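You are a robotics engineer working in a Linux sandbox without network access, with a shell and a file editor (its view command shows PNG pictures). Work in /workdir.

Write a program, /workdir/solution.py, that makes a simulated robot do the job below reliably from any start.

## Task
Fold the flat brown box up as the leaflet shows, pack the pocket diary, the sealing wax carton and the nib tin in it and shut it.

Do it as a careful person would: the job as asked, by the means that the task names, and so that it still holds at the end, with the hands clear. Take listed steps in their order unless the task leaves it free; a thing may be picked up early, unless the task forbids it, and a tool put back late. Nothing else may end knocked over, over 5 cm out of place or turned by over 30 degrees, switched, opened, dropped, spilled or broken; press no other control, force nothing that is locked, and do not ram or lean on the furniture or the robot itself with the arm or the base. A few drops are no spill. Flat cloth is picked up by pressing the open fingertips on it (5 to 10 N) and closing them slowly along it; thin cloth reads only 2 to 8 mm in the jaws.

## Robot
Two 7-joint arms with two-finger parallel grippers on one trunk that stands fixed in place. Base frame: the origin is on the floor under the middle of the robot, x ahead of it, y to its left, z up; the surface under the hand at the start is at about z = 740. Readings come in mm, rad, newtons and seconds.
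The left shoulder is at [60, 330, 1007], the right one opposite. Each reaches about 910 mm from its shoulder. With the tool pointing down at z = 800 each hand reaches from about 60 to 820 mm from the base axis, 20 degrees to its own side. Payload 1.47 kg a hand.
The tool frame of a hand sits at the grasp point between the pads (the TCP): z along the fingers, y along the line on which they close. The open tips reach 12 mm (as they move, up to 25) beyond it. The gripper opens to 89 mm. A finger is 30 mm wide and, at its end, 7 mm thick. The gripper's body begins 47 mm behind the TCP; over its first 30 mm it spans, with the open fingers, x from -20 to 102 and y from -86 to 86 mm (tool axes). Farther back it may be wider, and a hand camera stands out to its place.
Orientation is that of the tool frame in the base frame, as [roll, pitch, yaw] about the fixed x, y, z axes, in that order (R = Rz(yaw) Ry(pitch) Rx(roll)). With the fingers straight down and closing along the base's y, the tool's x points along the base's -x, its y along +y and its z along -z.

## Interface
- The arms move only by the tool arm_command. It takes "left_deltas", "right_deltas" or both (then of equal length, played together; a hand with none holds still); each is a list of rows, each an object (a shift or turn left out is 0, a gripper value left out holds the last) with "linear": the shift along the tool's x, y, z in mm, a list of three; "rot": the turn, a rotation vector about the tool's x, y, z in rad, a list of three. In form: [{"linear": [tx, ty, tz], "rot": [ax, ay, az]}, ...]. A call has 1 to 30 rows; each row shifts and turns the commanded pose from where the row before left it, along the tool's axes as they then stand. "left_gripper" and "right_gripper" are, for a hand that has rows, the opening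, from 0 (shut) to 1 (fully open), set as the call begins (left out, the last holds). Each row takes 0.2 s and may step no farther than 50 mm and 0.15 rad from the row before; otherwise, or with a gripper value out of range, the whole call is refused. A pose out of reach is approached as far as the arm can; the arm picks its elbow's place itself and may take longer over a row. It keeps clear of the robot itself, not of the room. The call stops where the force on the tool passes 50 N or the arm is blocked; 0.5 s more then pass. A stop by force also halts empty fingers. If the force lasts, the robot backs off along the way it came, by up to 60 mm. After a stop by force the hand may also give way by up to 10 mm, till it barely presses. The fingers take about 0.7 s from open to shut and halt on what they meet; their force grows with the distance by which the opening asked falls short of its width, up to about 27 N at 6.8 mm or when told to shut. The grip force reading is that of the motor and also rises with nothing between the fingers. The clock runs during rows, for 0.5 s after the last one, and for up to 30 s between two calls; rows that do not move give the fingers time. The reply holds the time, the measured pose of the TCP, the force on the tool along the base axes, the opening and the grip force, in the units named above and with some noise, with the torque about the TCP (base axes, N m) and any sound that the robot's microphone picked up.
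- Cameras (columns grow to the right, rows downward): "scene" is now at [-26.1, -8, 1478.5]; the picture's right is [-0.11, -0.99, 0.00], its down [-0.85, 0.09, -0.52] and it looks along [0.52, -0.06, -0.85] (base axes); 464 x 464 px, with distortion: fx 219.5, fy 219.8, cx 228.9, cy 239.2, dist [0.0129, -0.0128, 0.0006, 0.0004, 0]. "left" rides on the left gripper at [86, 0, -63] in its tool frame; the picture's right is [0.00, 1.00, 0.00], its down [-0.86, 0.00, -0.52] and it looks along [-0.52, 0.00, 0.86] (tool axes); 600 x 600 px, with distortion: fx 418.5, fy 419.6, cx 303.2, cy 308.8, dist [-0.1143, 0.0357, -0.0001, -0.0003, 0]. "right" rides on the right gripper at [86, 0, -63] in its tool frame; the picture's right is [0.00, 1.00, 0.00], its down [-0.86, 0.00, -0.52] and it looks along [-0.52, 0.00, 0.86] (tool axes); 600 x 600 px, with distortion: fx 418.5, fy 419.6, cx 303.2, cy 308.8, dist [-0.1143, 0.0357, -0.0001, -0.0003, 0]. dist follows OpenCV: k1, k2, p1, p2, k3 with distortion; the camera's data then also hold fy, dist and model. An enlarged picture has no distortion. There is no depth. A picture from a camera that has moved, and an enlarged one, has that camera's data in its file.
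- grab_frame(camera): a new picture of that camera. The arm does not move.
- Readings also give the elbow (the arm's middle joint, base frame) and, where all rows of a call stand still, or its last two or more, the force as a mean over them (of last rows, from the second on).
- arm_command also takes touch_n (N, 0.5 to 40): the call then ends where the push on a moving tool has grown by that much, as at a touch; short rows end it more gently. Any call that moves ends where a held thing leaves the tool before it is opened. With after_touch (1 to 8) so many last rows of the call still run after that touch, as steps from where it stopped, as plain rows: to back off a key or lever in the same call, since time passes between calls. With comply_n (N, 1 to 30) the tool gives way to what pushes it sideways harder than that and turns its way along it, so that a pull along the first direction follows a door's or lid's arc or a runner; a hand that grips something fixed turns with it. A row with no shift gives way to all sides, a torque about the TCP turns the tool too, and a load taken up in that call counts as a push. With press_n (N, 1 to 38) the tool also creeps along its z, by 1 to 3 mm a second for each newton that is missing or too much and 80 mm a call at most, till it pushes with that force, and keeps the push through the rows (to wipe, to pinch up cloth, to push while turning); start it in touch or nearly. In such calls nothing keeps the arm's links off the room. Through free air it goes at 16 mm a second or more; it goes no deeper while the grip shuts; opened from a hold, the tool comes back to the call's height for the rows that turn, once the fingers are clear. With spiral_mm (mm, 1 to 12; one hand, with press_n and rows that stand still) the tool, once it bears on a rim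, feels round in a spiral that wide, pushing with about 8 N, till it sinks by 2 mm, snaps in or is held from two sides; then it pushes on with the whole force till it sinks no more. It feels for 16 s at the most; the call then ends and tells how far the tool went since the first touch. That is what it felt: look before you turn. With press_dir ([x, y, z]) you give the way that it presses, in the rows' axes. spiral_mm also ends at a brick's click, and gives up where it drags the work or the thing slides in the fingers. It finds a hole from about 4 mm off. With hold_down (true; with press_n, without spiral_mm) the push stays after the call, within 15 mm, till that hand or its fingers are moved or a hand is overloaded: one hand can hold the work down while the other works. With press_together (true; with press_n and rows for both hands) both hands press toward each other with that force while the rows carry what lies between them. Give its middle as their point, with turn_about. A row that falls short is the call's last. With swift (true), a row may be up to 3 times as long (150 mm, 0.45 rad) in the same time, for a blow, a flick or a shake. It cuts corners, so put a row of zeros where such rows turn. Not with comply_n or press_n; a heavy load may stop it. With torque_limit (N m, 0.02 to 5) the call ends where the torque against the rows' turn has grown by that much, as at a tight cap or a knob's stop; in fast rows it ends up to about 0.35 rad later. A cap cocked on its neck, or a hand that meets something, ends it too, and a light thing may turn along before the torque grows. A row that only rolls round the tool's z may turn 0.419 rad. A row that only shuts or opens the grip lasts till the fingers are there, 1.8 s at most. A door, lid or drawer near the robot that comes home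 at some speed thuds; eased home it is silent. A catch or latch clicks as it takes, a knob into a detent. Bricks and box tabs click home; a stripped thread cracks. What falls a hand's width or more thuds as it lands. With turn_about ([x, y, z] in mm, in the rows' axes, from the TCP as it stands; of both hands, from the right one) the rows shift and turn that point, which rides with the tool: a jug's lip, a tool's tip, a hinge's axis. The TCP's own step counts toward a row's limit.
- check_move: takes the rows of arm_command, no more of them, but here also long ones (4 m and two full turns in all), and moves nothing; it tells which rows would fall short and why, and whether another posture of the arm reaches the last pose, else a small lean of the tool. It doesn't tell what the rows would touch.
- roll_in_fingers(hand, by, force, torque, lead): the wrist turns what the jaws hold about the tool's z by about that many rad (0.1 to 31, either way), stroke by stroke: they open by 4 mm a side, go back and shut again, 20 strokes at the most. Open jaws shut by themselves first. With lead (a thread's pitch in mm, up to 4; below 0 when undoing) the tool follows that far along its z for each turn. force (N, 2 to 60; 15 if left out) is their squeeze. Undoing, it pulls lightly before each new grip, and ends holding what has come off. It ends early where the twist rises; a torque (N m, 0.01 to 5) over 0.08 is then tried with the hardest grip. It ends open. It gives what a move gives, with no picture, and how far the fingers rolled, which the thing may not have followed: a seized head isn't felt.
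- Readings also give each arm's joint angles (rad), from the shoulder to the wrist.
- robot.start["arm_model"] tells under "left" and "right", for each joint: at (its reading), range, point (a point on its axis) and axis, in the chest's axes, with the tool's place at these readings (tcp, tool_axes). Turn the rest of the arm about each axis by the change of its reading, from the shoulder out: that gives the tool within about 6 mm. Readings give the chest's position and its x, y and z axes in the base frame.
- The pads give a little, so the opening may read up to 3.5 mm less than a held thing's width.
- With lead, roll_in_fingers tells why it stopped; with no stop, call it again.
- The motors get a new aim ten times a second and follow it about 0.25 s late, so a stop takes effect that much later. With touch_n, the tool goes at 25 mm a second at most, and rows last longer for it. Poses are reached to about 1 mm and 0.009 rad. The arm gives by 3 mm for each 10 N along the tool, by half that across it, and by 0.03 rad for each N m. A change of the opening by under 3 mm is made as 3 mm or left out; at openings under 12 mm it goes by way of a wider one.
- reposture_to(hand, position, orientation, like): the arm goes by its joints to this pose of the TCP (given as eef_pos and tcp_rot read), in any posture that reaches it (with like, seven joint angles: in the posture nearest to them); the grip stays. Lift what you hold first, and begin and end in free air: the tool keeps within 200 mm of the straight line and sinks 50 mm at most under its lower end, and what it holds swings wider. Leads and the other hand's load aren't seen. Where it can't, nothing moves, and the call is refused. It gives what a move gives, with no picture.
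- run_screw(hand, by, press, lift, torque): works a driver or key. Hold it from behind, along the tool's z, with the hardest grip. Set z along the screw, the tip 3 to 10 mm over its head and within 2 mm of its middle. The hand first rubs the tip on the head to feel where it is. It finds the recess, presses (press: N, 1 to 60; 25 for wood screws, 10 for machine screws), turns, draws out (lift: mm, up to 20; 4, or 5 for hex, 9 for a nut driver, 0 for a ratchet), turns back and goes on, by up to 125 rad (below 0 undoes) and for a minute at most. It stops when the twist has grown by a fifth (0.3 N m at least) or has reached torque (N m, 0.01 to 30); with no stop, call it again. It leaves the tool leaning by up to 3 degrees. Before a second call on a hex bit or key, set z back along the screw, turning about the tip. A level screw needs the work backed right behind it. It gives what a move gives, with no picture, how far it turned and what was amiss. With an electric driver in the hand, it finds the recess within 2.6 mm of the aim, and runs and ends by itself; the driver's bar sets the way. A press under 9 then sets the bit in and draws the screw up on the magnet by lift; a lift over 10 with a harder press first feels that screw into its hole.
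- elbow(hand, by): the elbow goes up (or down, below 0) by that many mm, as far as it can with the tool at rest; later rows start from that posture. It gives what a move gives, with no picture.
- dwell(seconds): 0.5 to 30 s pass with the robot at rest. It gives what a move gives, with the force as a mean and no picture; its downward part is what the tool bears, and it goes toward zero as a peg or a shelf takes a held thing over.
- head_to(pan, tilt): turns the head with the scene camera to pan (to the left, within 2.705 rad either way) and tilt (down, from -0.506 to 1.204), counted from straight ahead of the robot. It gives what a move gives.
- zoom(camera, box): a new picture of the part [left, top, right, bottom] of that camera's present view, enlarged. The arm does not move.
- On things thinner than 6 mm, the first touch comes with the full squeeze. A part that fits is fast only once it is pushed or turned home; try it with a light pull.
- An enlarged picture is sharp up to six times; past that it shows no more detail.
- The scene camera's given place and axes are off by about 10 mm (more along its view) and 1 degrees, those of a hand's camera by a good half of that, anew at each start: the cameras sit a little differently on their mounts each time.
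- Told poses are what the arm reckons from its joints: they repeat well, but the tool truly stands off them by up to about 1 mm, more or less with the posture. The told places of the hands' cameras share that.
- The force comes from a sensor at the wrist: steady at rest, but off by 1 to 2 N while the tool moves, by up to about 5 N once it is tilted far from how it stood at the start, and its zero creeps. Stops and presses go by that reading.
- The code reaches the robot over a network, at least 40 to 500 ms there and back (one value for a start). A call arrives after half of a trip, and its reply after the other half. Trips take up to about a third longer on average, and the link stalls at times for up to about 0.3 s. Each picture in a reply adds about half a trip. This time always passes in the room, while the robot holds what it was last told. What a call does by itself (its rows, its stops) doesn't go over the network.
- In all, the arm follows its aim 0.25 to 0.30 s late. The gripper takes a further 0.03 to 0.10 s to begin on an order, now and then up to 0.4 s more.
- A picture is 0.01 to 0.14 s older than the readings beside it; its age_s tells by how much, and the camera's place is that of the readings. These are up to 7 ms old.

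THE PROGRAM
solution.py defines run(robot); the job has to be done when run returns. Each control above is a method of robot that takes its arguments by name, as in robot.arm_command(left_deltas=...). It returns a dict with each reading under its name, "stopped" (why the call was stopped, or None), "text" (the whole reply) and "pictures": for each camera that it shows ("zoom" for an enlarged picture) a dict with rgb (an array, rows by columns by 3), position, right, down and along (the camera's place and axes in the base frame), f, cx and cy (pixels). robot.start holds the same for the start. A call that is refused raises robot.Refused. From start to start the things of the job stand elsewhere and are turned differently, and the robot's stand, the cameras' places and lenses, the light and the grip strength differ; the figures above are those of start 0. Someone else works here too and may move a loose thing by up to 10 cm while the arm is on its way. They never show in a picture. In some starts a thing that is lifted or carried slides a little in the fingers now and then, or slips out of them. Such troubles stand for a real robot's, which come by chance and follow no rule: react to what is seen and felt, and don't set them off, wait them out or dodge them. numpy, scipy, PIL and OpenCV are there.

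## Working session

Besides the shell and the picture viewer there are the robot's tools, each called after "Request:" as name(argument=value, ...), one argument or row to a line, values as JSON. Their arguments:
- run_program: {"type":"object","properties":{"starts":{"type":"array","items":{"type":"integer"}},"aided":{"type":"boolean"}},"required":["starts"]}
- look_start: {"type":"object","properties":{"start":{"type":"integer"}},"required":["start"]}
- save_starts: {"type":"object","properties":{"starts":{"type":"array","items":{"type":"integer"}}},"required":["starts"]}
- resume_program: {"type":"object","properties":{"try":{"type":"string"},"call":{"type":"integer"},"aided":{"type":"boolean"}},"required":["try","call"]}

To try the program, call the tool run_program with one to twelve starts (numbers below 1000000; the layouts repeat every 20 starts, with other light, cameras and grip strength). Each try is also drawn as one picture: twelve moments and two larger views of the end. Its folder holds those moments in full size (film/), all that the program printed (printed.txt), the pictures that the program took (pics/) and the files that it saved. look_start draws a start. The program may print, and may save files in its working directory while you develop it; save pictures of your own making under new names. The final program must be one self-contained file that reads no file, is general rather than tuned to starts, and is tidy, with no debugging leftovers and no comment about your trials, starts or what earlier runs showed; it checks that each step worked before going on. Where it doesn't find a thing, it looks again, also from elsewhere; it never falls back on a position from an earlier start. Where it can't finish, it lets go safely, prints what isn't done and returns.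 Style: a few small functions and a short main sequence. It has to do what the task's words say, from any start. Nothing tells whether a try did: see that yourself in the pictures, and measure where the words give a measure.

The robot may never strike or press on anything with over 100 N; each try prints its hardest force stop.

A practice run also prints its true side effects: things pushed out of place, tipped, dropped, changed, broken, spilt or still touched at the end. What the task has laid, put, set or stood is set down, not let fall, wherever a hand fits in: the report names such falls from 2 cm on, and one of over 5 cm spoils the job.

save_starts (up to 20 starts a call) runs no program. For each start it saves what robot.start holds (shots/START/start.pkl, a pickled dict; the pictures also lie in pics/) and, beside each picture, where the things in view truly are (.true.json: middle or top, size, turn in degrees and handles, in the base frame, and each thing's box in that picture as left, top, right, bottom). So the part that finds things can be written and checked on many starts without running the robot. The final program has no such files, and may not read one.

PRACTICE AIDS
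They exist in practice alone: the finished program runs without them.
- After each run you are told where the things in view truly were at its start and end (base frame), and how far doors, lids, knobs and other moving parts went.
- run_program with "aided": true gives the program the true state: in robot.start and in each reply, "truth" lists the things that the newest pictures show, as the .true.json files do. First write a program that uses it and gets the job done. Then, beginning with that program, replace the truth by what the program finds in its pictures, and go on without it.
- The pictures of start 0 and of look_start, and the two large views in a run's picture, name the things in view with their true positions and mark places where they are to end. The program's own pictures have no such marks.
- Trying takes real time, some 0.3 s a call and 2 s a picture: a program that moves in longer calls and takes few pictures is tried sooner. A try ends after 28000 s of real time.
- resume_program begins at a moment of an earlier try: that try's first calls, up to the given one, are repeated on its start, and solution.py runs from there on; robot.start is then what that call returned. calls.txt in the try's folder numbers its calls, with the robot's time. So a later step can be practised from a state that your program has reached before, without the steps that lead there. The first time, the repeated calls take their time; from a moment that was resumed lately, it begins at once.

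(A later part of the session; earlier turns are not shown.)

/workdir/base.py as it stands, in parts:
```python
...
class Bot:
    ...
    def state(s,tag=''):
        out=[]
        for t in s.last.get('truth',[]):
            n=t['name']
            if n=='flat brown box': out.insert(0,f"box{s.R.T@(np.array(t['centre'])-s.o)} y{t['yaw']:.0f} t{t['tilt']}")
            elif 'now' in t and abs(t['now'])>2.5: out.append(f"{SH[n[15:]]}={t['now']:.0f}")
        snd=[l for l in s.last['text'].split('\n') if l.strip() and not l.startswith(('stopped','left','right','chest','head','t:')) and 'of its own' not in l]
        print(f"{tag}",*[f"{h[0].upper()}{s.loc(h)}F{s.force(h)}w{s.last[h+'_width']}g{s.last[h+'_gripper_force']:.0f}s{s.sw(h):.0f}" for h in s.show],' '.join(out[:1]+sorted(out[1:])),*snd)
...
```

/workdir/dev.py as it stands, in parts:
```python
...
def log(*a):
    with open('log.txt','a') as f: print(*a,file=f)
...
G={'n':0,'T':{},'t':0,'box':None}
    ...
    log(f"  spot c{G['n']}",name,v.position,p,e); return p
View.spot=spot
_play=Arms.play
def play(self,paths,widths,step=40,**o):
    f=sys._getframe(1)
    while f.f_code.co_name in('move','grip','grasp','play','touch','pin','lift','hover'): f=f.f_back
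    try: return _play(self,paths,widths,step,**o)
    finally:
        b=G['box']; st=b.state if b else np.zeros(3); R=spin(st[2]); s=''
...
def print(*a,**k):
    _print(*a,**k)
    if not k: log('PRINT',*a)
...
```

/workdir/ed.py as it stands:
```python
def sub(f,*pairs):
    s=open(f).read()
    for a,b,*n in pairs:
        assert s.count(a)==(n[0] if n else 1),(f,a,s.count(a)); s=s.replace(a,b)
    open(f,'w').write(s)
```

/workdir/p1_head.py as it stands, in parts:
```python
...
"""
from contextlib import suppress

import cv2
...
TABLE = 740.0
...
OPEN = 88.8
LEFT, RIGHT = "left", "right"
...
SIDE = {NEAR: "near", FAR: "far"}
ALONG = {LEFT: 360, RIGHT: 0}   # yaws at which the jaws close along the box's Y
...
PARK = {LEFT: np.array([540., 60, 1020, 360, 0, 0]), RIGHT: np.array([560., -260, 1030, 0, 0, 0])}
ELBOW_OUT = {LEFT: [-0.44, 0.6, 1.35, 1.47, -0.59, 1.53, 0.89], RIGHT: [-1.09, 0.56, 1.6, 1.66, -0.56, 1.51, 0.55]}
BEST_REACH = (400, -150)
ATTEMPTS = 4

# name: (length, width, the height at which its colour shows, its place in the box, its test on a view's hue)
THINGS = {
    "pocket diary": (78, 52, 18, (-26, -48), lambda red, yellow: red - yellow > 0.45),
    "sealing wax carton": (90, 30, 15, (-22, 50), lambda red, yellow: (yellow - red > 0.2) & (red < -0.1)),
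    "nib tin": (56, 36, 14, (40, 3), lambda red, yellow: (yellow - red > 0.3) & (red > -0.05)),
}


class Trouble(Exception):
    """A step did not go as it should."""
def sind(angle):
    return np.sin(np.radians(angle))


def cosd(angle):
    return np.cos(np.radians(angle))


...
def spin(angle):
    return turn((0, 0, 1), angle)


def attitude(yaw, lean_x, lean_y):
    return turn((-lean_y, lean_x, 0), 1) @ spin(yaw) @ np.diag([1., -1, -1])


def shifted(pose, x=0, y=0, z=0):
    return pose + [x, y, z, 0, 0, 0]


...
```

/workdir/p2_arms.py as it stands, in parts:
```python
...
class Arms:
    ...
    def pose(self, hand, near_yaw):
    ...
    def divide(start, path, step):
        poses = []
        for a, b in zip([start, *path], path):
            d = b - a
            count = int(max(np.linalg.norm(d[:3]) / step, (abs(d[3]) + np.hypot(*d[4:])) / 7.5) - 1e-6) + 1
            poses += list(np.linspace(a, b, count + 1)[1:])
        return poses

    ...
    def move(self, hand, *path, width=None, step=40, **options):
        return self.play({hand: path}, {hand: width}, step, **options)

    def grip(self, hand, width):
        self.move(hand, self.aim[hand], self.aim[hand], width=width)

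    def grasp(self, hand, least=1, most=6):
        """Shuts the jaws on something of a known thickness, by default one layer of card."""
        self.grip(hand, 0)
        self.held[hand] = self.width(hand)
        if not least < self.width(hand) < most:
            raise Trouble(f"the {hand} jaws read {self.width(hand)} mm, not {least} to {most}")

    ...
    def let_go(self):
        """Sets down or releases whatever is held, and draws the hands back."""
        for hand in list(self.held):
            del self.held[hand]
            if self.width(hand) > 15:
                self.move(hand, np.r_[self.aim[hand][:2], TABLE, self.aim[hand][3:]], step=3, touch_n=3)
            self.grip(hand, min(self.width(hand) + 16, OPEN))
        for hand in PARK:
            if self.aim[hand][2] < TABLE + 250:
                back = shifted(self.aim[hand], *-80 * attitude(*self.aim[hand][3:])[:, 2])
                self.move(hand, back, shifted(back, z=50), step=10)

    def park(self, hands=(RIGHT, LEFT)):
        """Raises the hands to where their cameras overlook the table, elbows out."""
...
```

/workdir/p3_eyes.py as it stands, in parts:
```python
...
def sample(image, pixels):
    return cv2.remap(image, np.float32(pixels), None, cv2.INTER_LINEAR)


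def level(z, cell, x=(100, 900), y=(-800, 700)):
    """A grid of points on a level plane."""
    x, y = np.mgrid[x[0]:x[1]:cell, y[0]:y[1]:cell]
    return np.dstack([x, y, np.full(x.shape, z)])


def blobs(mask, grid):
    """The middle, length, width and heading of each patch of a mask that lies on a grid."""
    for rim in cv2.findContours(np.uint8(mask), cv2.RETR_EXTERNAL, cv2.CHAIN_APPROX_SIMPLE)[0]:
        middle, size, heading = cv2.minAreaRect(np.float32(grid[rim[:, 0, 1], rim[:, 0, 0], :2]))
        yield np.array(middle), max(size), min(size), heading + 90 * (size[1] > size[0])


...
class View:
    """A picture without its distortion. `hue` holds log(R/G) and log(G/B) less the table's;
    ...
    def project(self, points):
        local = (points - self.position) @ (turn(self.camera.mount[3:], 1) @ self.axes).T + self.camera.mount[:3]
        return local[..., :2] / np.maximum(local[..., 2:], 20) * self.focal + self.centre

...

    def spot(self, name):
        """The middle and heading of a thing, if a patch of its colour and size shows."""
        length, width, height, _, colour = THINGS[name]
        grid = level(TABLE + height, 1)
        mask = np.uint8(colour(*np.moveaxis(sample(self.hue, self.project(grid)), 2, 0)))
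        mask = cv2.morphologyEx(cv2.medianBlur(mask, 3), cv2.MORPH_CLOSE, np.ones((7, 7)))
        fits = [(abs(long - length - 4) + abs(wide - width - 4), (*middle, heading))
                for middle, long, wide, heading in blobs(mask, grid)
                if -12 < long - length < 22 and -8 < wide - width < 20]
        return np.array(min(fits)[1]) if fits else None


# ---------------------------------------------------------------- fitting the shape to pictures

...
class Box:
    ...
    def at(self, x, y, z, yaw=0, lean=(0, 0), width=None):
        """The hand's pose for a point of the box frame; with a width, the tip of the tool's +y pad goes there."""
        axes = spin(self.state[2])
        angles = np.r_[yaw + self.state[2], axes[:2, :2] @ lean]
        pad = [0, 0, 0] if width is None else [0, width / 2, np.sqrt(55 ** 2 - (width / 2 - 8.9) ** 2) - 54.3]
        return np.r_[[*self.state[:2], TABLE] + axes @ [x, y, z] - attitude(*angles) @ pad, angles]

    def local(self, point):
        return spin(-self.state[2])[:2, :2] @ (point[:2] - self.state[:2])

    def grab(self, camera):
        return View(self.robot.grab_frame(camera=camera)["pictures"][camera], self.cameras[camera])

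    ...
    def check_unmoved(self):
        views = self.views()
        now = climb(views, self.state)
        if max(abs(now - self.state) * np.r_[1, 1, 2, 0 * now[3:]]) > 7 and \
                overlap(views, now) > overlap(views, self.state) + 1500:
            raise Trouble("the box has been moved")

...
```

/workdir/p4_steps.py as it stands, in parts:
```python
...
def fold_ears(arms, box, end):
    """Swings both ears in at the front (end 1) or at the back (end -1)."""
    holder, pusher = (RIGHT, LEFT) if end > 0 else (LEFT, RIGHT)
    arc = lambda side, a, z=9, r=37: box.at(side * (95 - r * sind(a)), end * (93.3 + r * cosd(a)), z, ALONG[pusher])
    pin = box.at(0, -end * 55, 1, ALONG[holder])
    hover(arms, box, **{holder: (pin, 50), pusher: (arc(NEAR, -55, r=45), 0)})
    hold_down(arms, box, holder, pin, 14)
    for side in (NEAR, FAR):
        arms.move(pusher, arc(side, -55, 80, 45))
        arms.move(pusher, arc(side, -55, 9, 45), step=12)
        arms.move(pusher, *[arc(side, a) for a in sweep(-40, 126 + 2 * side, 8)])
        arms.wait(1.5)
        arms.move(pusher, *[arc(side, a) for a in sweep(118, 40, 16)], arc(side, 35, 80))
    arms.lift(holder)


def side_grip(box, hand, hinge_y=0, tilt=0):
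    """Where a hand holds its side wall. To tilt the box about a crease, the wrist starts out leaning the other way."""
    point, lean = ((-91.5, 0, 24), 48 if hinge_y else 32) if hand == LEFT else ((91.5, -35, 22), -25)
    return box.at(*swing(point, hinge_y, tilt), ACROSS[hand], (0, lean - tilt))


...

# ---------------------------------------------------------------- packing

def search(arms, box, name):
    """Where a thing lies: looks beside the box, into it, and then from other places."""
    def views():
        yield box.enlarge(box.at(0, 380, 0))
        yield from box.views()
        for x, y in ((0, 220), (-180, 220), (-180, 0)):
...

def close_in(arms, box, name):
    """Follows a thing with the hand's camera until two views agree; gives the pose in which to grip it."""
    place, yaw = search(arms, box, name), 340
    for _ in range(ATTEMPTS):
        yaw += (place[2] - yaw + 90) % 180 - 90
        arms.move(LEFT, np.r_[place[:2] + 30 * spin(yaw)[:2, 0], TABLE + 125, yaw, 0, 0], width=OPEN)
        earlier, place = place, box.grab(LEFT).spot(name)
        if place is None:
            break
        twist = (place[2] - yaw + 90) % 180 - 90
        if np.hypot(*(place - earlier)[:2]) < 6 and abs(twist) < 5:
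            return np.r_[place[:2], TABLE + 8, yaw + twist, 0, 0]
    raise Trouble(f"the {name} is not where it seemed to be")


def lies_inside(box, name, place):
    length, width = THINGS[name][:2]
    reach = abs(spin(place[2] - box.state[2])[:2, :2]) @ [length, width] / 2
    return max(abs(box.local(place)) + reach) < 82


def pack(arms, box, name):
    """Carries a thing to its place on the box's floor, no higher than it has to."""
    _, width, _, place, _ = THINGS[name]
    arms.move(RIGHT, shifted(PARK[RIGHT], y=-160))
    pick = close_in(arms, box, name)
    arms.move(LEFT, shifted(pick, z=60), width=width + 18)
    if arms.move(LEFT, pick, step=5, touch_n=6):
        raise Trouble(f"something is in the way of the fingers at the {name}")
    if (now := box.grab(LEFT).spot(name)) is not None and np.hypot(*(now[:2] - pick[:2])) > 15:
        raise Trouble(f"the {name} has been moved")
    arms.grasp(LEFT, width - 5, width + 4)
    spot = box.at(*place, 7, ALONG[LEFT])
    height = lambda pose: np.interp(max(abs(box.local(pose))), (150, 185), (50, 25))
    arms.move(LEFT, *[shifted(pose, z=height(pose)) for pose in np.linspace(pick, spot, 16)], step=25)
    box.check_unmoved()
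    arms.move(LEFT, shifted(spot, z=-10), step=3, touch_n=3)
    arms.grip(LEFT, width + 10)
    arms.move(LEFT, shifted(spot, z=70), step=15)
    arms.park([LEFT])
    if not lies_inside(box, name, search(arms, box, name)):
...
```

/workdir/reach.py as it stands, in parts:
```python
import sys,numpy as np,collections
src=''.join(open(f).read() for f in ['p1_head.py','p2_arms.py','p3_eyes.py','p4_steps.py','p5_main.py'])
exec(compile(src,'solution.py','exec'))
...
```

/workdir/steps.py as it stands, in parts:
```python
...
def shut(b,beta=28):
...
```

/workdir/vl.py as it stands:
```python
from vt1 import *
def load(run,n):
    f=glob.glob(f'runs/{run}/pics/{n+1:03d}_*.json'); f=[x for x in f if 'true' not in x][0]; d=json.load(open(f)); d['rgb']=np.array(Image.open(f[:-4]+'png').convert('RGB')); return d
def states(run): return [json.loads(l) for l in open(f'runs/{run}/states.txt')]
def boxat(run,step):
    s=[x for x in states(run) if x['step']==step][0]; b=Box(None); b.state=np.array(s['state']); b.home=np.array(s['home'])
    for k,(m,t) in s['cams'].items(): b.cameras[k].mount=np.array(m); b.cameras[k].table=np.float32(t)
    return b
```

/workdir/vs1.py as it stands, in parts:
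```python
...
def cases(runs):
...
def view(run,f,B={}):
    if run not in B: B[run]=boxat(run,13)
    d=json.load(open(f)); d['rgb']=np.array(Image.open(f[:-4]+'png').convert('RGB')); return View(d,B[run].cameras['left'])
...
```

View /tmp/a.png

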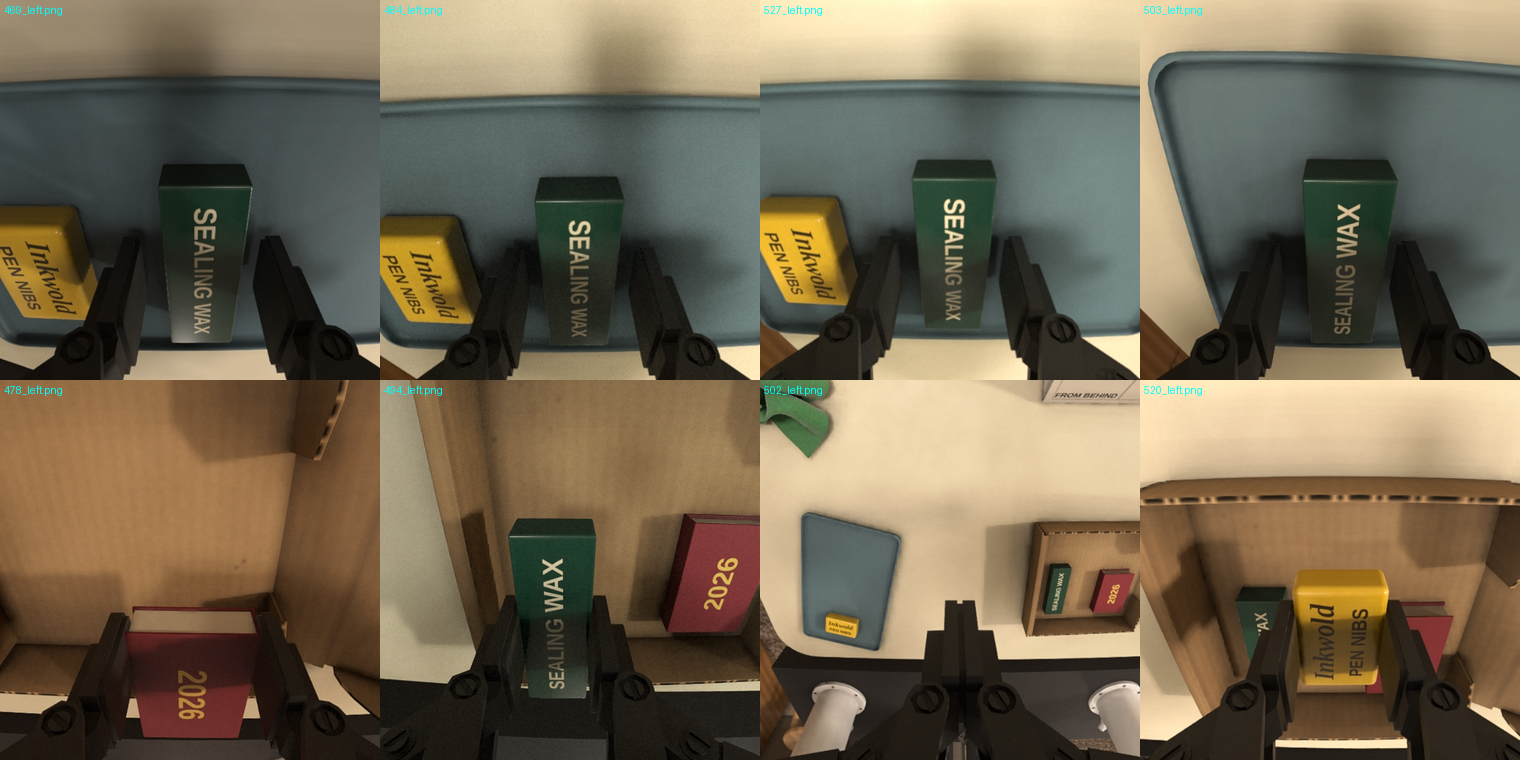

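```bash
cd /workdir && mkdir -p old/v48 && cp p?_*.py old/v48/ && python3 - <<'EOF'
from ed import sub
sub('p1_head.py',('''# name: (length, width, the height at which its colour shows, its place in the box, its test on a view's hue)
THINGS = {
    "pocket diary": (78, 52, 18, (-26, -48), lambda red, yellow: red - yellow > 0.45),
    "sealing wax carton": (90, 30, 15, (-22, 50), lambda red, yellow: (yellow - red > 0.2) & (red < -0.1)),
    "nib tin": (56, 36, 14, (40, 3), lambda red, yellow: (yellow - red > 0.3) & (red > -0.05)),
}
''','''THING_TOP = 21
# name: (length, width, its place in the box, how strongly a view's hue shows its colour, where 1 will do)
THINGS = {
    "pocket diary": (78, 52, (-29, -48), lambda red, yellow: (red - yellow) / 0.45),
    "sealing wax carton": (90, 30, (-26, 52), lambda red, yellow: (yellow - red) / 0.2 * (red < -0.1)),
    "nib tin": (56, 36, (44, 0), lambda red, yellow: (yellow - red) / 0.3 * (red > -0.05)),
}
'''),('BEST_REACH = (400, -150)','BEST_REACH = (420, -150)'))
s=open('p3_eyes.py').read()
a=s.index('    def spot(self, name):'); b=s.index('# ---------------------------------------------------------------- fitting')
s=s[:a]+'''    def colour(self, name, grid):
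        strength = THINGS[name][3](*np.moveaxis(sample(self.hue, self.project(grid)), 2, 0))
        return cv2.medianBlur(np.float32(strength), 3)

    def spot(self, name):
        """The middle and heading of a thing, if a patch of its colour and size shows. Its far edges tell best."""
        size, grid, fits = np.array(THINGS[name][:2]), level(TABLE + THING_TOP, 1), []
        colour = self.colour(name, grid)
        for least in (0.65, 1, 1.4):
            mask = cv2.morphologyEx(np.uint8(colour > least), cv2.MORPH_CLOSE, np.ones((7, 7)))
            for middle, *seen, heading in blobs(mask, grid):
                axes, extra = spin(heading)[:2, :2], seen - size
                away = (middle - self.position[:2]) @ axes
                flank = 17 * np.maximum(abs(away) - size / 2, 0) / (self.position[2] - TABLE)
                if (extra > [-14, -9]).all() and (extra - flank < 12).all():
                    middle += axes @ (np.clip(2 * away / size, -1, 1) * extra / 2)
                    fits.append((abs(extra - flank).sum() + 6 * abs(least - 1), (*middle, heading)))
        return np.array(min(fits)[1]) if fits else None

    def overhang(self, name, pose):
        """How far a thing reaches out from between the fingers, toward the hand's camera."""
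        strip = level(4, 1, (0, 80), (-10, 11)) @ spin(pose[3]).T + pose[:3]
        return np.flatnonzero((self.colour(name, strip) > 1).mean(1) > 0.4).max(initial=-80)


'''+s[b:]
open('p3_eyes.py','w').write(s)
EOF
cat > vs2.py <<'EOF'
from vs1 import *
C=pickle.load(open('/tmp/cases.pkl','rb'))
E={};O={}
for run,f,name,p,t in C:
    if t is None: continue
    v=view(run,f)
    if v.position[2]>900:
        q=v.spot(name)
        if q is None: print('NONE',f,name); continue
        e=q-t; e[2]=(e[2]+90)%180-90; R=spin(np.degrees(np.arctan2(-v.axes[2,1],-v.axes[2,0])))[:2,:2]
        e[:2]=e[:2]@R; E.setdefault(name,[]).append(e)
        if abs(e).max()>5: print('BIG',f,name,e,p-t if p is not None else None)
    else:
        yaw=np.degrees(np.arctan2(-v.axes[2,1],-v.axes[2,0])); tip=v.position-spin(yaw)@[86,0,63+24.4]
        o=v.overhang(name,np.r_[tip,yaw])-THINGS[name][0]/2-(t[:2]-tip[:2])@spin(yaw)[:2,0]; O.setdefault(name,[]).append(o)
        if abs(o)>7: print('OVER',f,name,o)
for n in E: e=np.array(E[n]); print(n,len(e),e.mean(0),e.std(0),abs(e).max(0),'overhang',np.sort(O[n]).round())
EOF
python3 vs2.py
```

```text
OVER runs/042_start22/pics/453_left.json pocket diary -7.961714923878658
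OVER runs/044_start43/pics/459_left.json pocket diary 7.444371130228466
OVER runs/048_start57/pics/454_left.json pocket diary -7.2669396182778305
OVER runs/048_start63/pics/460_left.json pocket diary 7.1294169871583755
OVER runs/048_start74/pics/472_left.json pocket diary -38.00959064424212
OVER runs/048_start75/pics/489_left.json sealing wax carton -121.02497915675183
pocket diary 50 [-0.9  1.4 -0.1] [1.7 1.3 0.4] [4.  3.9 1. ] overhang [-38.  -8.  -7.  -6.  -6.  -5.  -5.  -5.  -4.  -4.  -4.  -3.   1.   2.   3.   3.   4.   4.   4.   4.   4.   5.   6.   7.   7.]
sealing wax carton 36 [-0.8  1.3  0. ] [1.7 1.1 0.5] [4.2 4.2 1. ] overhang [-121.   -0.    1.    1.    1.    2.    2.    2.    2.    2.    3.    3.    3.    3.    3.    3.    4.    4.    5.    5.    5.    5.    5.    6.]
nib tin 32 [0.8 1.3 0.1] [1.4 1.1 0.6] [3.8 3.5 1.4] overhang [0. 0. 1. 1. 1. 1. 2. 2. 3. 3. 3. 3. 4. 4. 4. 4. 4. 4. 4. 5. 6. 6. 6.]
```

```bash
cd /workdir && python3 - <<'EOF'
from ed import sub
s=open('p4_steps.py').read()
a=s.index('def close_in(arms, box, name):')
s=s[:a]+'''def close_in(arms, box, name):
    """Follows a thing with the hand's camera until two views agree; gives its place and the last view."""
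    place = search(arms, box, name)
    for _ in range(ATTEMPTS):
        over = grip_pose(place, 125)
        arms.move(LEFT, shifted(over, *spin(over[3]) @ [30, 0, 0]), width=OPEN)
        view = box.grab(LEFT)
        earlier, place = place, view.spot(name)
        if place is None:
            return earlier, view
        if np.hypot(*(place - earlier)[:2]) < 8:
            return place, view
    raise Trouble(f"the {name} does not stay in its place")


def grip_pose(place, height, turned=0):
    return np.r_[place[:2], TABLE + height, (place[2] + turned - 250) % 180 + 250, 0, 0]


def finger_room(box, others, pose, opening):
    """How far the open fingers stay from the box's walls and from the other things."""
    tips = [(x, side * (opening / 2 + y)) for x in range(-15, 16, 5) for y in (0, 9) for side in SIDE]
    tips = pose[:2] + tips @ spin(pose[3])[:2, :2].T
    gaps = [abs(max(abs(box.local(tip))) - 93) - 6 for tip in tips]
    for name, place in others.items():
        gaps += list((abs((tips - place[:2]) @ spin(place[2])[:2, :2]) - np.divide(THINGS[name][:2], 2)).max(1))
    return min(gaps)


def choose_grip(box, name, place, view):
    """A grip across a thing, else along it: the fingers' room, pose and opening, and the thing's size along and between them."""
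    others = {other: spot for other in THINGS if other != name and (spot := view.spot(other)) is not None}
    length, width = THINGS[name][:2]
    grips = [(grip_pose(place, 8, turned), between + play, along, between) for play in (18, 10)
             for turned, along, between in ((0, length, width), (90, width, length)) if between + play < OPEN]
    return max([(min(finger_room(box, others, *grip[:2]), 3), *grip) for grip in grips], key=lambda grip: grip[0])


def is_packed(box, name, place):
    length, width, goal, _ = THINGS[name]
    reach = abs(spin(place[2] - box.state[2])[:2, :2]) @ [length, width] / 2
    return max(abs(box.local(place)) + reach) < 84 and np.hypot(*(box.local(place) - goal)) < 24


def carry(arms, box, goal):
    """Takes what the left hand holds over the box's walls to above a pose, no higher than it has to."""
    height = lambda pose: TABLE + np.interp(max(abs(box.local(pose))), (150, 185), (58, 33))
    arms.move(LEFT, *[np.r_[pose[:2], height(pose), pose[3:]] for pose in np.linspace(arms.aim[LEFT], goal, 16)], step=25)


def put_in(arms, box, name, along, between):
    """Sets the held thing down at its place on the box's floor, allowing for how it sits in the fingers."""
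    x, y = THINGS[name][2]
    y = max(y, between / 2 - 74)
    carry(arms, box, box.at(x, y, 7, ALONG[LEFT]))
    box.check_unmoved()
    off = box.grab(LEFT).overhang(name, arms.aim[LEFT]) - along / 2
    if abs(off) > 25:
        raise Trouble(f"the {name} has slid in the fingers")
    spot = box.at(x - off + np.clip(off, -6, 6), y, 7, ALONG[LEFT])
    arms.move(LEFT, shifted(spot, z=48))
    arms.move(LEFT, shifted(spot, z=-10), step=3, touch_n=3)
    if arms.aim[LEFT][2] > spot[2] + 10:
        raise Trouble(f"the {name} does not get down to the box's floor")
    arms.grip(LEFT, between + 10)
    arms.move(LEFT, shifted(spot, z=70), step=15)


def pack(arms, box, name):
    """Picks a thing up and lays it in the box. If the fingers have no room, the smallest thing goes first."""
    arms.move(RIGHT, shifted(PARK[RIGHT], y=-160))
    place, view = close_in(arms, box, name)
    if is_packed(box, name, place):
        return
    room, pick, opening, along, between = choose_grip(box, name, place, view)
    if room < 0 and name != SMALLEST:
        pack(arms, box, SMALLEST)
        room, pick, opening, along, between = choose_grip(box, name, *close_in(arms, box, name))
    arms.move(LEFT, shifted(pick, z=60), width=opening)
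    if arms.move(LEFT, shifted(pick, z=-max(opening - 70, 0) / 3), step=5, touch_n=6):
        raise Trouble(f"something is in the way of the fingers at the {name}")
    if abs(box.grab(LEFT).overhang(name, pick) - along / 2) > 14:
        raise Trouble(f"the {name} has been moved")
    arms.move(LEFT, pick)
    arms.grasp(LEFT, 12, between + 4)
    try:
        put_in(arms, box, name, along, between)
    except Trouble:
        if arms.width(LEFT) > 12:
            carry(arms, box, pick)
        raise
    arms.park([LEFT])
    if not is_packed(box, name, search(arms, box, name)):
        raise Trouble(f"the {name} does not lie well in the box")


'''
open('p4_steps.py','w').write(s)
sub('p1_head.py',('''(yellow - red) / 0.3 * (red > -0.05)),
}
''','''(yellow - red) / 0.3 * (red > -0.05)),
}
SMALLEST = "nib tin"
'''))
sub('p4_steps.py',
('''    point, lean = ((-91.5, 0, 24), 48 if hinge_y else 32) if hand == LEFT else ((91.5, -35, 22), -25)
''','''    left = ((-91.5, 20, 26), 53) if hinge_y else ((-91.5, 0, 24), 32)
    point, lean = left if hand == LEFT else ((91.5, -35, 22), -25)
'''),
('''    arc = lambda side, a, z=9, r=37: box.at(side * (95 - r * sind(a)), end * (93.3 + r * cosd(a)), z, ALONG[pusher])
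''','''    arc = lambda side, a, z=9, r=37: box.at(side * (95 - r * sind(a)), end * (93.3 + r * cosd(a)), z, ALONG[pusher],
                                            (np.interp(a, (-55, 30), (-8 * side, 0)), 0))
'''))
sub('p2_arms.py',
('''            if self.aim[hand][2] < TABLE + 250:
                back = shifted(self.aim[hand], *-80 * attitude(*self.aim[hand][3:])[:, 2])
                self.move(hand, back, shifted(back, z=50), step=10)
''','''            if self.aim[hand][2] < TABLE + 250:
                back = shifted(self.aim[hand], *-80 * attitude(*self.aim[hand][3:])[:, 2])
                with suppress(Trouble):
                    self.move(hand, back, shifted(back, z=50), step=10)
'''))
EOF
python3 reach.py "[(514,-162,1),(535,-165,0),(376,-203,-2),(350,-200,0),(400,-225,0),(420,-150,0)]"; sed -n '/def let_go/,/def repose/p' p2_arms.py
```

```text
(514, -162, 1) 
  far  crease_lid:744r=633 crease_back:693l=627 crease_back:695l=627 fold_wings:764l=626 crease_lid:746r=625 crease_lid:745r=625 fold_wings:773l=624 fold_wings:763l=622 crease_side:567l=609 
  near fold_wings:766r=354 fold_wings:767r=354 fold_wings:768r=357 fold_ears:596r=365 fold_ears:599r=365 fold_ears:600r=365 fold_ears:601r=371
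(535, -165, 0) 
  far  crease_lid:744r=644 fold_wings:764l=641 fold_wings:773l=639 crease_back:693l=638 crease_back:695l=638 fold_wings:763l=637 crease_lid:746r=637 crease_lid:745r=636 crease_side:567l=624 
  near fold_wings:766r=368 fold_wings:767r=368 fold_wings:768r=371 fold_ears:596r=384 fold_ears:599r=384 fold_ears:600r=384 fold_ears:601r=390
(376, -203, -2) 
  far  crease_back:693l=598 crease_back:695l=598 fold_wings:764l=582 fold_wings:773l=580 fold_wings:763l=577 crease_side:567l=567 crease_side:569l=561 roll_front:665l=545 crease_lid:744r=544 
  near fold_ears:596r=218 fold_ears:599r=218 fold_ears:600r=218 fold_ears:601r=224 fold_ears:603r=238 fold_wings:766r=250 fold_wings:767r=250
(350, -200, 0) 
  far  crease_back:693l=591 crease_back:695l=591 fold_wings:764l=569 fold_wings:773l=566 fold_wings:763l=564 crease_side:567l=554 crease_side:569l=549 fold_wings:761l=542 face_lid:711r=540 
  near fold_ears:596r=196 fold_ears:599r=196 fold_ears:600r=196 fold_ears:601r=203 fold_ears:603r=216 fold_wings:766r=242 fold_wings:767r=242
(400, -225, 0) 
  far  crease_back:693l=631 crease_back:695l=631 fold_wings:764l=614 fold_wings:773l=611 fold_wings:763l=609 crease_side:567l=598 crease_side:569l=592 crease_lid:744r=587 face_lid:711r=585 
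  near fold_ears:596r=246 fold_ears:599r=246 fold_ears:600r=246 fold_ears:601r=253 fold_ears:603r=267 fold_wings:766r=293 fold_wings:767r=293
(420, -150, 0) 
  far  crease_back:693l=571 crease_back:695l=571 fold_wings:764l=560 fold_wings:773l=558 fold_wings:763l=555 crease_lid:744r=547 crease_side:567l=545 fold_wings:761l=542 face_lid:709l=540 
  near fold_wings:766r=260 fold_wings:767r=260 fold_wings:768r=262 fold_ears:596r=273 fold_ears:599r=273 fold_ears:600r=273 fold_ears:601r=279
    def let_go(self):
        """Sets down or releases whatever is held, and draws the hands back."""
        for hand in list(self.held):
            del self.held[hand]
            if self.width(hand) > 15:
                self.move(hand, np.r_[self.aim[hand][:2], TABLE, self.aim[hand][3:]], step=3, touch_n=3)
            self.grip(hand, min(self.width(hand) + 16, OPEN))
        for hand in PARK:
            if self.aim[hand][2] < TABLE + 250:
                back = shifted(self.aim[hand], *-80 * attitude(*self.aim[hand][3:])[:, 2])
                with suppress(Trouble):
                    self.move(hand, back, shifted(back, z=50), step=10)

    def park(self, hands=(RIGHT, LEFT)):
        """Raises the hands to where their cameras overlook the table, elbows out."""
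        self.play({hand: [shifted(self.aim[hand], z=max(TABLE + 140 - self.aim[hand][2], 0))] for hand in hands}, {})
        with suppress(Trouble):     # what a straight move leaves undone, the change of posture makes up for
            self.play({hand: [PARK[hand]] for hand in hands}, {hand: 0 for hand in hands})
        for hand in hands:
            if np.abs(np.subtract(self.last[hand + "_joint angles"], ELBOW_OUT[hand])).max() > 0.15:
                self.repose(hand)
            self.aim[hand] = self.pose(hand, PARK[hand][3])

    def repose(self, hand):
```

```bash
cd /workdir && python3 - <<'EOF'
from ed import sub
sub('p1_head.py',('''def shifted(pose''','''def setback(width):
    """How far the fingertips stand back, at an opening, from where they are when shut."""
    return 54.3 - np.sqrt(55 ** 2 - (width / 2 - 8.9) ** 2)


def shifted(pose'''),('(-29, -48)','(-27, -46)'))
sub('p3_eyes.py',('[0, width / 2, np.sqrt(55 ** 2 - (width / 2 - 8.9) ** 2) - 54.3]','[0, width / 2, -setback(width)]'),
('''    def overhang(self, name, pose):
        """How far a thing reaches out from between the fingers, toward the hand's camera."""
        strip = level(4, 1, (0, 80), (-10, 11)) @ spin(pose[3]).T + pose[:3]
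        return np.flatnonzero((self.colour(name, strip) > 1).mean(1) > 0.4).max(initial=-80)
''','''    def off_centre(self, name, pose, grip):
        """How far a thing between the fingers lies out toward the hand's camera, by where its colour ends."""
        strip = level(4 + setback(grip.between), 1, (0, 80), (-10, 11)) @ spin(pose[3]).T + pose[:3]
        return np.flatnonzero((self.colour(name, strip) > 1).mean(1) > 0.4).max(initial=-80) - grip.along / 2
'''))
sub('p2_arms.py',('self.width(hand) > 15:','self.width(hand) > 12:'))
s=open('p4_steps.py').read()
a=s.index('def choose_grip(')
s=s[:a]+'''def choose_grip(box, name, place, view):
    """Prefers to grip a thing by its width and with ample play, as long as the fingers have room."""
    others = {other: spot for other in THINGS if other != name and (spot := view.spot(other)) is not None}
    grips, size = [], THINGS[name][:2]
    for play, turned in product((18, 10), (0, 90)):
        along, between = size[::-1] if turned else size
        if (opening := between + play) < OPEN:
            pose = grip_pose(place, 9 - setback(between), turned)
            grips.append(Grip(pose, opening, along, between, finger_room(box, others, pose, opening)))
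    return max(grips, key=lambda grip: min(grip.room, 3))


def is_packed(box, name, place):
    length, width, goal, _ = THINGS[name]
    reach = abs(spin(place[2] - box.state[2])[:2, :2]) @ [length, width] / 2
    return max(abs(box.local(place)) + reach) < 84 and np.hypot(*(box.local(place) - goal)) < 24


def pick_up(arms, box, name, grip):
    arms.move(LEFT, shifted(grip.pose, z=60), width=grip.opening)
    if arms.move(LEFT, grip.pose, step=5, touch_n=6):
        raise Trouble(f"something is in the way of the fingers at the {name}")
    if abs(box.grab(LEFT).off_centre(name, grip.pose, grip)) > 14:
        raise Trouble(f"the {name} has been moved")
    arms.grasp(LEFT, 12, grip.between + 4)


def carry(arms, box, goal):
    """Takes what the left hand holds over the box's walls to above a pose, no higher than it has to."""
    height = lambda pose: goal[2] + np.interp(max(abs(box.local(pose))), (150, 185), (50, 25))
    arms.move(LEFT, *[np.r_[pose[:2], height(pose), pose[3:]] for pose in np.linspace(arms.aim[LEFT], goal, 16)], step=25)


def put_in(arms, box, name, grip):
    """Sets the held thing down at its place on the box's floor, allowing for how it sits in the fingers."""
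    x, y = THINGS[name][2]
    spot = lambda off: box.at(x - off, max(y, grip.between / 2 - 72), 8 - setback(grip.between), ALONG[LEFT])
    carry(arms, box, spot(0))
    box.check_unmoved()
    if abs(off := box.grab(LEFT).off_centre(name, arms.aim[LEFT], grip)) > 25:
        raise Trouble(f"the {name} has slid in the fingers")
    goal = spot(off - np.clip(off, -6, 6))
    arms.move(LEFT, shifted(goal, z=50))
    arms.move(LEFT, shifted(goal, z=-10), step=3, touch_n=3)
    if arms.aim[LEFT][2] > goal[2] + 12:
        raise Trouble(f"the {name} does not get down to the box's floor")
    arms.grip(LEFT, grip.between + 10)
    arms.move(LEFT, shifted(goal, z=70), step=15)


def pack(arms, box, name):
    """Lays a thing in the box. If the fingers have no room beside it, the smallest thing goes first."""
    arms.move(RIGHT, shifted(PARK[RIGHT], y=-160))
    place, view = close_in(arms, box, name)
    if is_packed(box, name, place):
        return
    grip = choose_grip(box, name, place, view)
    if grip.room < 0 and name != SMALLEST:
        pack(arms, box, SMALLEST)
        grip = choose_grip(box, name, *close_in(arms, box, name))
    pick_up(arms, box, name, grip)
    try:
        put_in(arms, box, name, grip)
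    except Trouble:
        if LEFT in arms.held and arms.width(LEFT) > 12:
            carry(arms, box, grip.pose)
        raise
    arms.park([LEFT])
    if not is_packed(box, name, search(arms, box, name)):
        raise Trouble(f"the {name} does not lie well in the box")


'''
s=s.replace('''# ---------------------------------------------------------------- packing

''','''# ---------------------------------------------------------------- packing

# a way to take a thing: the hand's pose and opening, the thing's size along and between the fingers, and their room
Grip = namedtuple("Grip", "pose opening along between room")


''')
open('p4_steps.py','w').write(s)
sub('p1_head.py',('from contextlib import suppress\n','from collections import namedtuple\nfrom contextlib import suppress\nfrom itertools import product\n'))
sub('dev.py',("View.spot=spot\n","""View.spot=spot
_off=View.off_centre
def off(v,name,pose,grip):
    o=_off(v,name,pose,grip); t=G['T'].get(name)
    log(f"  off c{G['n']}",name,o,'true',None if not t else round((np.array(t['centre'][:2])-pose[:2])@spin(pose[3])[:2,0],1),grip[1:]); return o
View.off_centre=off
"""))
EOF
./mk 16 048_start70 13
```

```text
{"step": 13, "call": 431, "sta
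```

Request:
resume_program(
  try="048_start70",
  call=431,
  aided=true,
)

```text
start 70: the program ran to its end; ended at 840 s after 132 calls; force stops 0; side effects: none; picture: runs/049_start70/film.png
truly, at the start (base frame, mm): flat brown box middle [523.0, -108.0, 741.0], turned 169.0 degrees; pocket diary middle [615.0, 181.0, 752.0], turned -88.0 degrees; flat brown box inside top [523.0, -109.0, 743.0], turned 169.0 degrees; sealing wax carton middle [540.0, 179.0, 752.0], turned -88.0 degrees; nib tin middle [471.0, 176.0, 752.0], turned -88.0 degrees; order tray middle [543.0, 179.0, 745.0], turned -88.0 degrees; flat brown box right back ear middle [390.0, -202.0, 741.0], turned to 0.0 degrees (shut 90.0, open 0.0); flat brown box back wall middle [500.0, -224.0, 741.0], turned to -0.0 degrees (shut 90.0, open 0.0); flat brown box right side middle [412.0, -86.0, 741.0], turned to 0.0 degrees (shut 90.0, open 0.0); flat brown box right lid wing middle [377.0, -318.0, 741.0], turned to 0.0 degrees (shut 90.0, open 0.0); flat brown box lid middle [479.0, -335.0, 741.0], turned to 0.0 degrees (shut 90.0, open 0.0); flat brown box left back ear middle [611.0, -245.0, 741.0], turned to 0.0 degrees (shut 90.0, open 0.0); flat brown box inner wall middle [555.0, 57.0, 741.0], turned to 0.0 degrees (shut 90.0, open 0.0); flat brown box right front ear middle [435.0, 32.0, 741.0], turned to -0.0 degrees (shut 90.0, open 0.0); flat brown box left side middle [634.0, -129.0, 741.0], turned to 0.0 degrees (shut 90.0, open 0.0); green cloth middle [773.0, 300.0, 761.0], its own corners [[808.0, 216.0, 763.0], [681.0, 256.0, 743.0], [741.0, 276.0, 783.0], [866.0, 287.0, 741.0]], 30% lying open
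truly, at the end (base frame, mm): flat brown box middle [471.0, -162.0, 741.0], turned -176.0 degrees; flat brown box inside top [471.0, -164.0, 743.0], turned -176.0 degrees; flat brown box left back ear middle [543.0, -251.0, 763.0], turned to 89.3 degrees (shut 90.0, open 0.0); flat brown box lid middle [471.0, -169.0, 784.0], turned to 93.1 degrees (shut 90.0, open 0.0); flat brown box wall top middle [465.0, -69.0, 785.0], turned to 90.2 degrees (shut 90.0, open 0.0); flat brown box back wall middle [477.0, -260.0, 763.0], turned to 87.1 degrees (shut 90.0, open 0.0); flat brown box left lid wing middle [557.0, -161.0, 767.0], turned to 92.1 degrees (shut 90.0, open 0.0); flat brown box left side middle [562.0, -157.0, 763.0], turned to 89.7 degrees (shut 90.0, open 0.0); flat brown box front wall middle [465.0, -66.0, 763.0], turned to 89.3 degrees (shut 90.0, open 0.0); flat brown box lid flap middle [465.0, -77.0, 766.0], turned to 86.3 degrees (shut 90.0, open 0.0); flat brown box inner wall middle [465.0, -73.0, 763.0], turned to 88.9 degrees (shut 90.0, open 0.0); order tray middle [543.0, 179.0, 745.0], turned -88.0 degrees; flat brown box right front ear middle [400.0, -73.0, 763.0], turned to 89.5 degrees (shut 90.0, open 0.0); flat brown box right lid wing middle [385.0, -172.0, 767.0], turned to 95.0 degrees (shut 90.0, open 0.0); flat brown box right side middle [379.0, -168.0, 763.0], turned to 89.6 degrees (shut 90.0, open 0.0); leaflet middle [841.0, -158.0, 873.0], turned -102.0 degrees
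truly, parts that move: flat brown box right back ear turns from 90 (shut) to 0 (open) degrees: 0 at the start, -8.2 to 151.8 on the way, 89.3 at the end; flat brown box back wall turns from 90 (shut) to 0 (open) degrees: -0 at the start, -0 to 90.6 on the way, 87.1 at the end; flat brown box right side turns from 90 (shut) to 0 (open) degrees: 0 at the start, 0 to 138.3 on the way, 89.6 at the end; flat brown box right lid wing turns from 90 (shut) to 0 (open) degrees: 0 at the start, -0.3 to 169.5 on the way, 95 at the end; flat brown box lid turns from 90 (shut) to 0 (open) degrees: 0 at the start, -1.7 to 93.1 on the way, 93.1 at the end; flat brown box left back ear turns from 90 (shut) to 0 (open) degrees: 0 at the start, -14 to 160.2 on the way, 89.3 at the end; flat brown box inner wall turns from 90 (shut) to 0 (open) degrees: 0 at the start, 0 to 107.9 on the way, 88.9 at the end; flat brown box right front ear turns from 90 (shut) to 0 (open) degrees: -0 at the start, -8.2 to 157.4 on the way, 89.5 at the end
Letting go and looking again: something is in the way of the fingers at the pocket diary
The box is folded, packed and shut.
```

```bash
cd /workdir && grep -v "park:\|repose\|let_go\|shut_lid:\|lower_lid:\|hold_down" runs/049_start70/log.txt | cut -c1-170; ./mk 15 048_start74 13
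```

```text
STEP 13 pack('pocket diary',) c432
  pack:920 R[  74.7 -260.1  289.7]F[-0.6  0.1 -0.2]w0.0
  spot c434 pocket diary [ -24.7   -7.8 1480. ] [618.  184.4  92.3] err[3.  3.4 0.3] z752
  close_in:844 L[163.4 310.3 125. ]F[ 0.2 -0.1 -1.2]w88.8
  spot c436 pocket diary [622.   69.  952.8] [613.8 183.8  92.3] err[-1.2  2.8  0.3] z752
  spot c436 sealing wax carton [622.   69.  952.8] [537.5 180.8  92.2] err[-2.5  1.8  0.2] z752
  spot c436 nib tin [622.   69.  952.8] [469.2 176.3  93.3] err[-1.8  0.3  1.3] z752
  pick_up:887 L[159.8 340.3  67.3]F[ 0.6  0.5 -1.4]w69.9
  pick_up:888 L[160.3 339.5  14.8]F[ 0.3  0.5 -0.1]w69.9
PRINT Letting go and looking again: something is in the way of the fingers at the pocket diary
LOOK c444 t687 [ 471.5 -165.     3. ] err[ 0.5 -2.   0. ] | F:89 T:90 I:89 B:28 Fl:60 Wn:95 Wf:92 Sf:90 Eff:90 Ebf:88
  pack:920 R[  74.8 -259.6  290.5]F[-0.6 -0.4 -0.2]w0.0
  spot c446 pocket diary [ -24.7   -7.8 1480. ] [592. 200.  90.] err[ 3.  3. -1.] z752
  close_in:844 L[138.5 327.8 124.2]F[ 0.3  0.2 -1.1]w88.8
  spot c448 pocket diary [592.1  84.9 952.5] [587.7 199.8  91.1] err[-1.3  2.8  0.1] z752
  spot c448 sealing wax carton [592.1  84.9 952.5] [537.6 180.3  92.6] err[-2.4  1.3  0.6] z752
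  spot c448 nib tin [592.1  84.9 952.5] [468.9 175.3  93. ] err[-2.1 -0.7  1. ] z752
  pick_up:887 L[134.9 356.7  61.1]F[ 0.4 -0.2 -1.3]w88.8
  pick_up:888 L[134.7 357.8   0.4]F[ 0.4  0.2 -1.1]w88.8
  off c451 pocket diary 6.0 true 1.2 (88, 52, 78, np.float64(19.534956924534285))
  pick_up:892 L[134.7 357.7   0.8]F[ 0.3  0.1 -1.1]w78.0
  carry:898 L[-26.2 -34.5  51.1]F[ 0.7  0.3 -1.4]w78.0
  check c457 t709 [ 471.5 -165.     3. ] err[ 0.5 -2.   0. ]
  off c458 pocket diary 7.0 true 2.6 (88, 52, 78, np.float64(19.534956924534285))
  put_in:910 L[-27.5 -34.2  50.9]F[ 0.7 -0.  -1.5]w78.0
  put_in:911 L[-27.6 -35.1  -0.4]F[ 0.5  0.2 -0.5]w78.0
  put_in:914 L[-27.2 -34.1  -0.2]F[ 0.3  0.1 -1.1]w88.0
  put_in:915 L[-27.1 -32.9  69.4]F[ 0.4  0.3 -1.5]w88.0
  spot c465 pocket diary [ -24.8   -7.7 1479.9] None 
  spot c468 pocket diary [ -24.7   -7.7 1480. ] [ 448. -204.   93.] err[ 0. -2.  0.] z751
LOOK c473 t724 [ 471.7 -164.9    3. ] err[ 0.7 -1.9  0. ] | F:89 T:90 I:89 B:28 Fl:60 Wn:95 Wf:92 Sf:90 Ebf:88
STEP 14 pack('sealing wax carton',) c473
  pack:920 R[  75.  -259.8  290.3]F[-0.3  0.   0.3]w0.0
  spot c475 sealing wax carton [ -24.6   -7.8 1480. ] [540.9 180.8  92.1] err[0.9 1.8 0.1] z752
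  close_in:844 L[ 86.2 312.1 124.5]F[ 0.6  0.2 -1.2]w88.8
  spot c477 sealing wax carton [544.4  65.5 952.1] [538.6 180.7  92.3] err[-1.4  1.7  0.3] z752
  spot c477 pocket diary [544.4  65.5 952.1] None 
  spot c477 nib tin [544.4  65.5 952.1] [469.9 176.1  92.4] err[-1.1  0.1  0.4] z752
  pick_up:887 L[ 83.7 342.3  69.6]F[ 0.7  0.3 -1.4]w48.9
  pick_up:888 L[ 83.5 341.2   9.8]F[ 0.5  0.1 -1.2]w48.9
  off c480 sealing wax carton 5.0 true 1.8 (48, 90, 30, np.float64(17.876734844669834))
  pick_up:892 L[ 83.5 341.5   9.8]F[ 0.5  0.3 -0.9]w29.2
  carry:898 L[-26.1  51.8  59.9]F[ 0.6  0.6 -1.7]w29.2
  check c485 t739 [ 471.7 -164.9    3. ] err[ 0.7 -1.9  0. ]
  off c486 sealing wax carton 4.0 true 1.0 (48, 90, 30, np.float64(17.876734844669834))
  put_in:910 L[-26.6  51.8  59.8]F[ 0.3  0.2 -1.5]w29.2
  put_in:911 L[-26.7  51.1   9. ]F[ 0.2  0.2 -0.9]w29.2
  put_in:914 L[-26.7  51.1   9. ]F[ 0.5  0.2 -1.2]w40.5
  put_in:915 L[-25.9  52.4  78.6]F[ 0.2  0.2 -1.2]w40.5
  spot c493 sealing wax carton [ -24.6   -7.7 1480. ] None 
  spot c496 sealing wax carton [ -24.6   -7.7 1480. ] [ 442.7 -116.4    3.8] err[-1.3 -0.4  0.8] z751
LOOK c501 t755 [ 471.6 -165.     3. ] err[ 0.6 -2.   0. ] | F:89 T:90 I:89 B:28 Fl:60 Wn:95 Wf:92 Sf:90 Ebf:88
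STEP 15 pack('nib tin',) c501
  pack:920 R[  74.5 -257.9  291.5]F[-0.7 -0.7  0.5]w0.0
  spot c503 nib tin [ -24.6   -7.7 1480. ] [470.7 178.   92.6] err[-0.3  2.   0.6] z752
  close_in:844 L[ 17.4 312.  125.4]F[ 0.1 -0.  -1.2]w88.8
  spot c505 nib tin [475.1  61.8 952.6] [469.6 176.6  92.5] err[-1.4  0.6  0.5] z752
  spot c505 pocket diary [475.1  61.8 952.6] None 
  spot c505 sealing wax carton [475.1  61.8 952.6] None 
  pick_up:887 L[ 18.4 342.5  70. ]F[ 0.2  0.2 -1.1]w54.0
  pick_up:888 L[ 18.4 342.9   9.6]F[ 0.4  0.4 -1.3]w54.0
  off c508 nib tin 3.0 true 0.7 (54, 56, 36, np.float64(226.8663832858939))
  pick_up:892 L[ 18.1 342.8   9.7]F[ 0.5  0.4 -1.2]w35.9
  carry:898 L[45.8  1.  56.9]F[ 0.   0.2 -1.3]w35.9
  check c513 t772 [ 471.6 -165.     3. ] err[ 0.6 -2.   0. ]
  off c514 nib tin 8.0 true 3.5 (54, 56, 36, np.float64(226.8663832858939))
  put_in:910 L[43.8  1.5 56.8]F[ 0.3  0.5 -1.8]w35.9
  put_in:911 L[44.4  1.2  8.9]F[ 0.2  0.2 -0.5]w35.9
  put_in:914 L[43.5  1.4  8.9]F[ 0.2  0.4 -1.1]w45.9
  put_in:915 L[41.2  0.3 77.7]F[ 0.3  0.2 -1.1]w45.9
  spot c521 nib tin [ -24.6   -7.7 1480. ] None 
  spot c524 nib tin [ -24.6   -7.7 1480. ] [ 521.7 -163.8    1.7] err[ 4.7 -1.8 -1.3] z751
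LOOK c529 t787 [ 471.6 -164.8    3.1] err[ 0.6 -1.8  0.1] | F:89 T:90 I:89 B:28 Fl:60 Wn:95 Wf:92 Sf:90 Ebf:88
STEP 16 shut_lid() c529
  check c533 t790 [ 471.6 -164.8    3.1] err[ 0.6 -1.8  0.1]
  check c539 t795 [ 471.6 -164.8    3.1] err[ 0.6 -0.8  0.1]
LOOK c551 t820 [ 470.6 -161.6    3.9] err[-0.4 -0.6  0.9] B=89/90 L=73/72 Ebn=90/90 Ebf=90/90 | F:89 T:90 I:89 Fl:64 Wn:95 Wf:92 Eff:90
LOOK c563 t839 [ 471.  -164.     3.7] err[-0.  -2.  -0.3] B=87/87 L=91/93 Fl=87/86 | F:89 T:90 I:89 Wf:92 Sf:90 Eff:90 Ebn:89 Ebf:89
PRINT The box is folded, packed and shut.
{"step": 13, "call": 417, "sta
```

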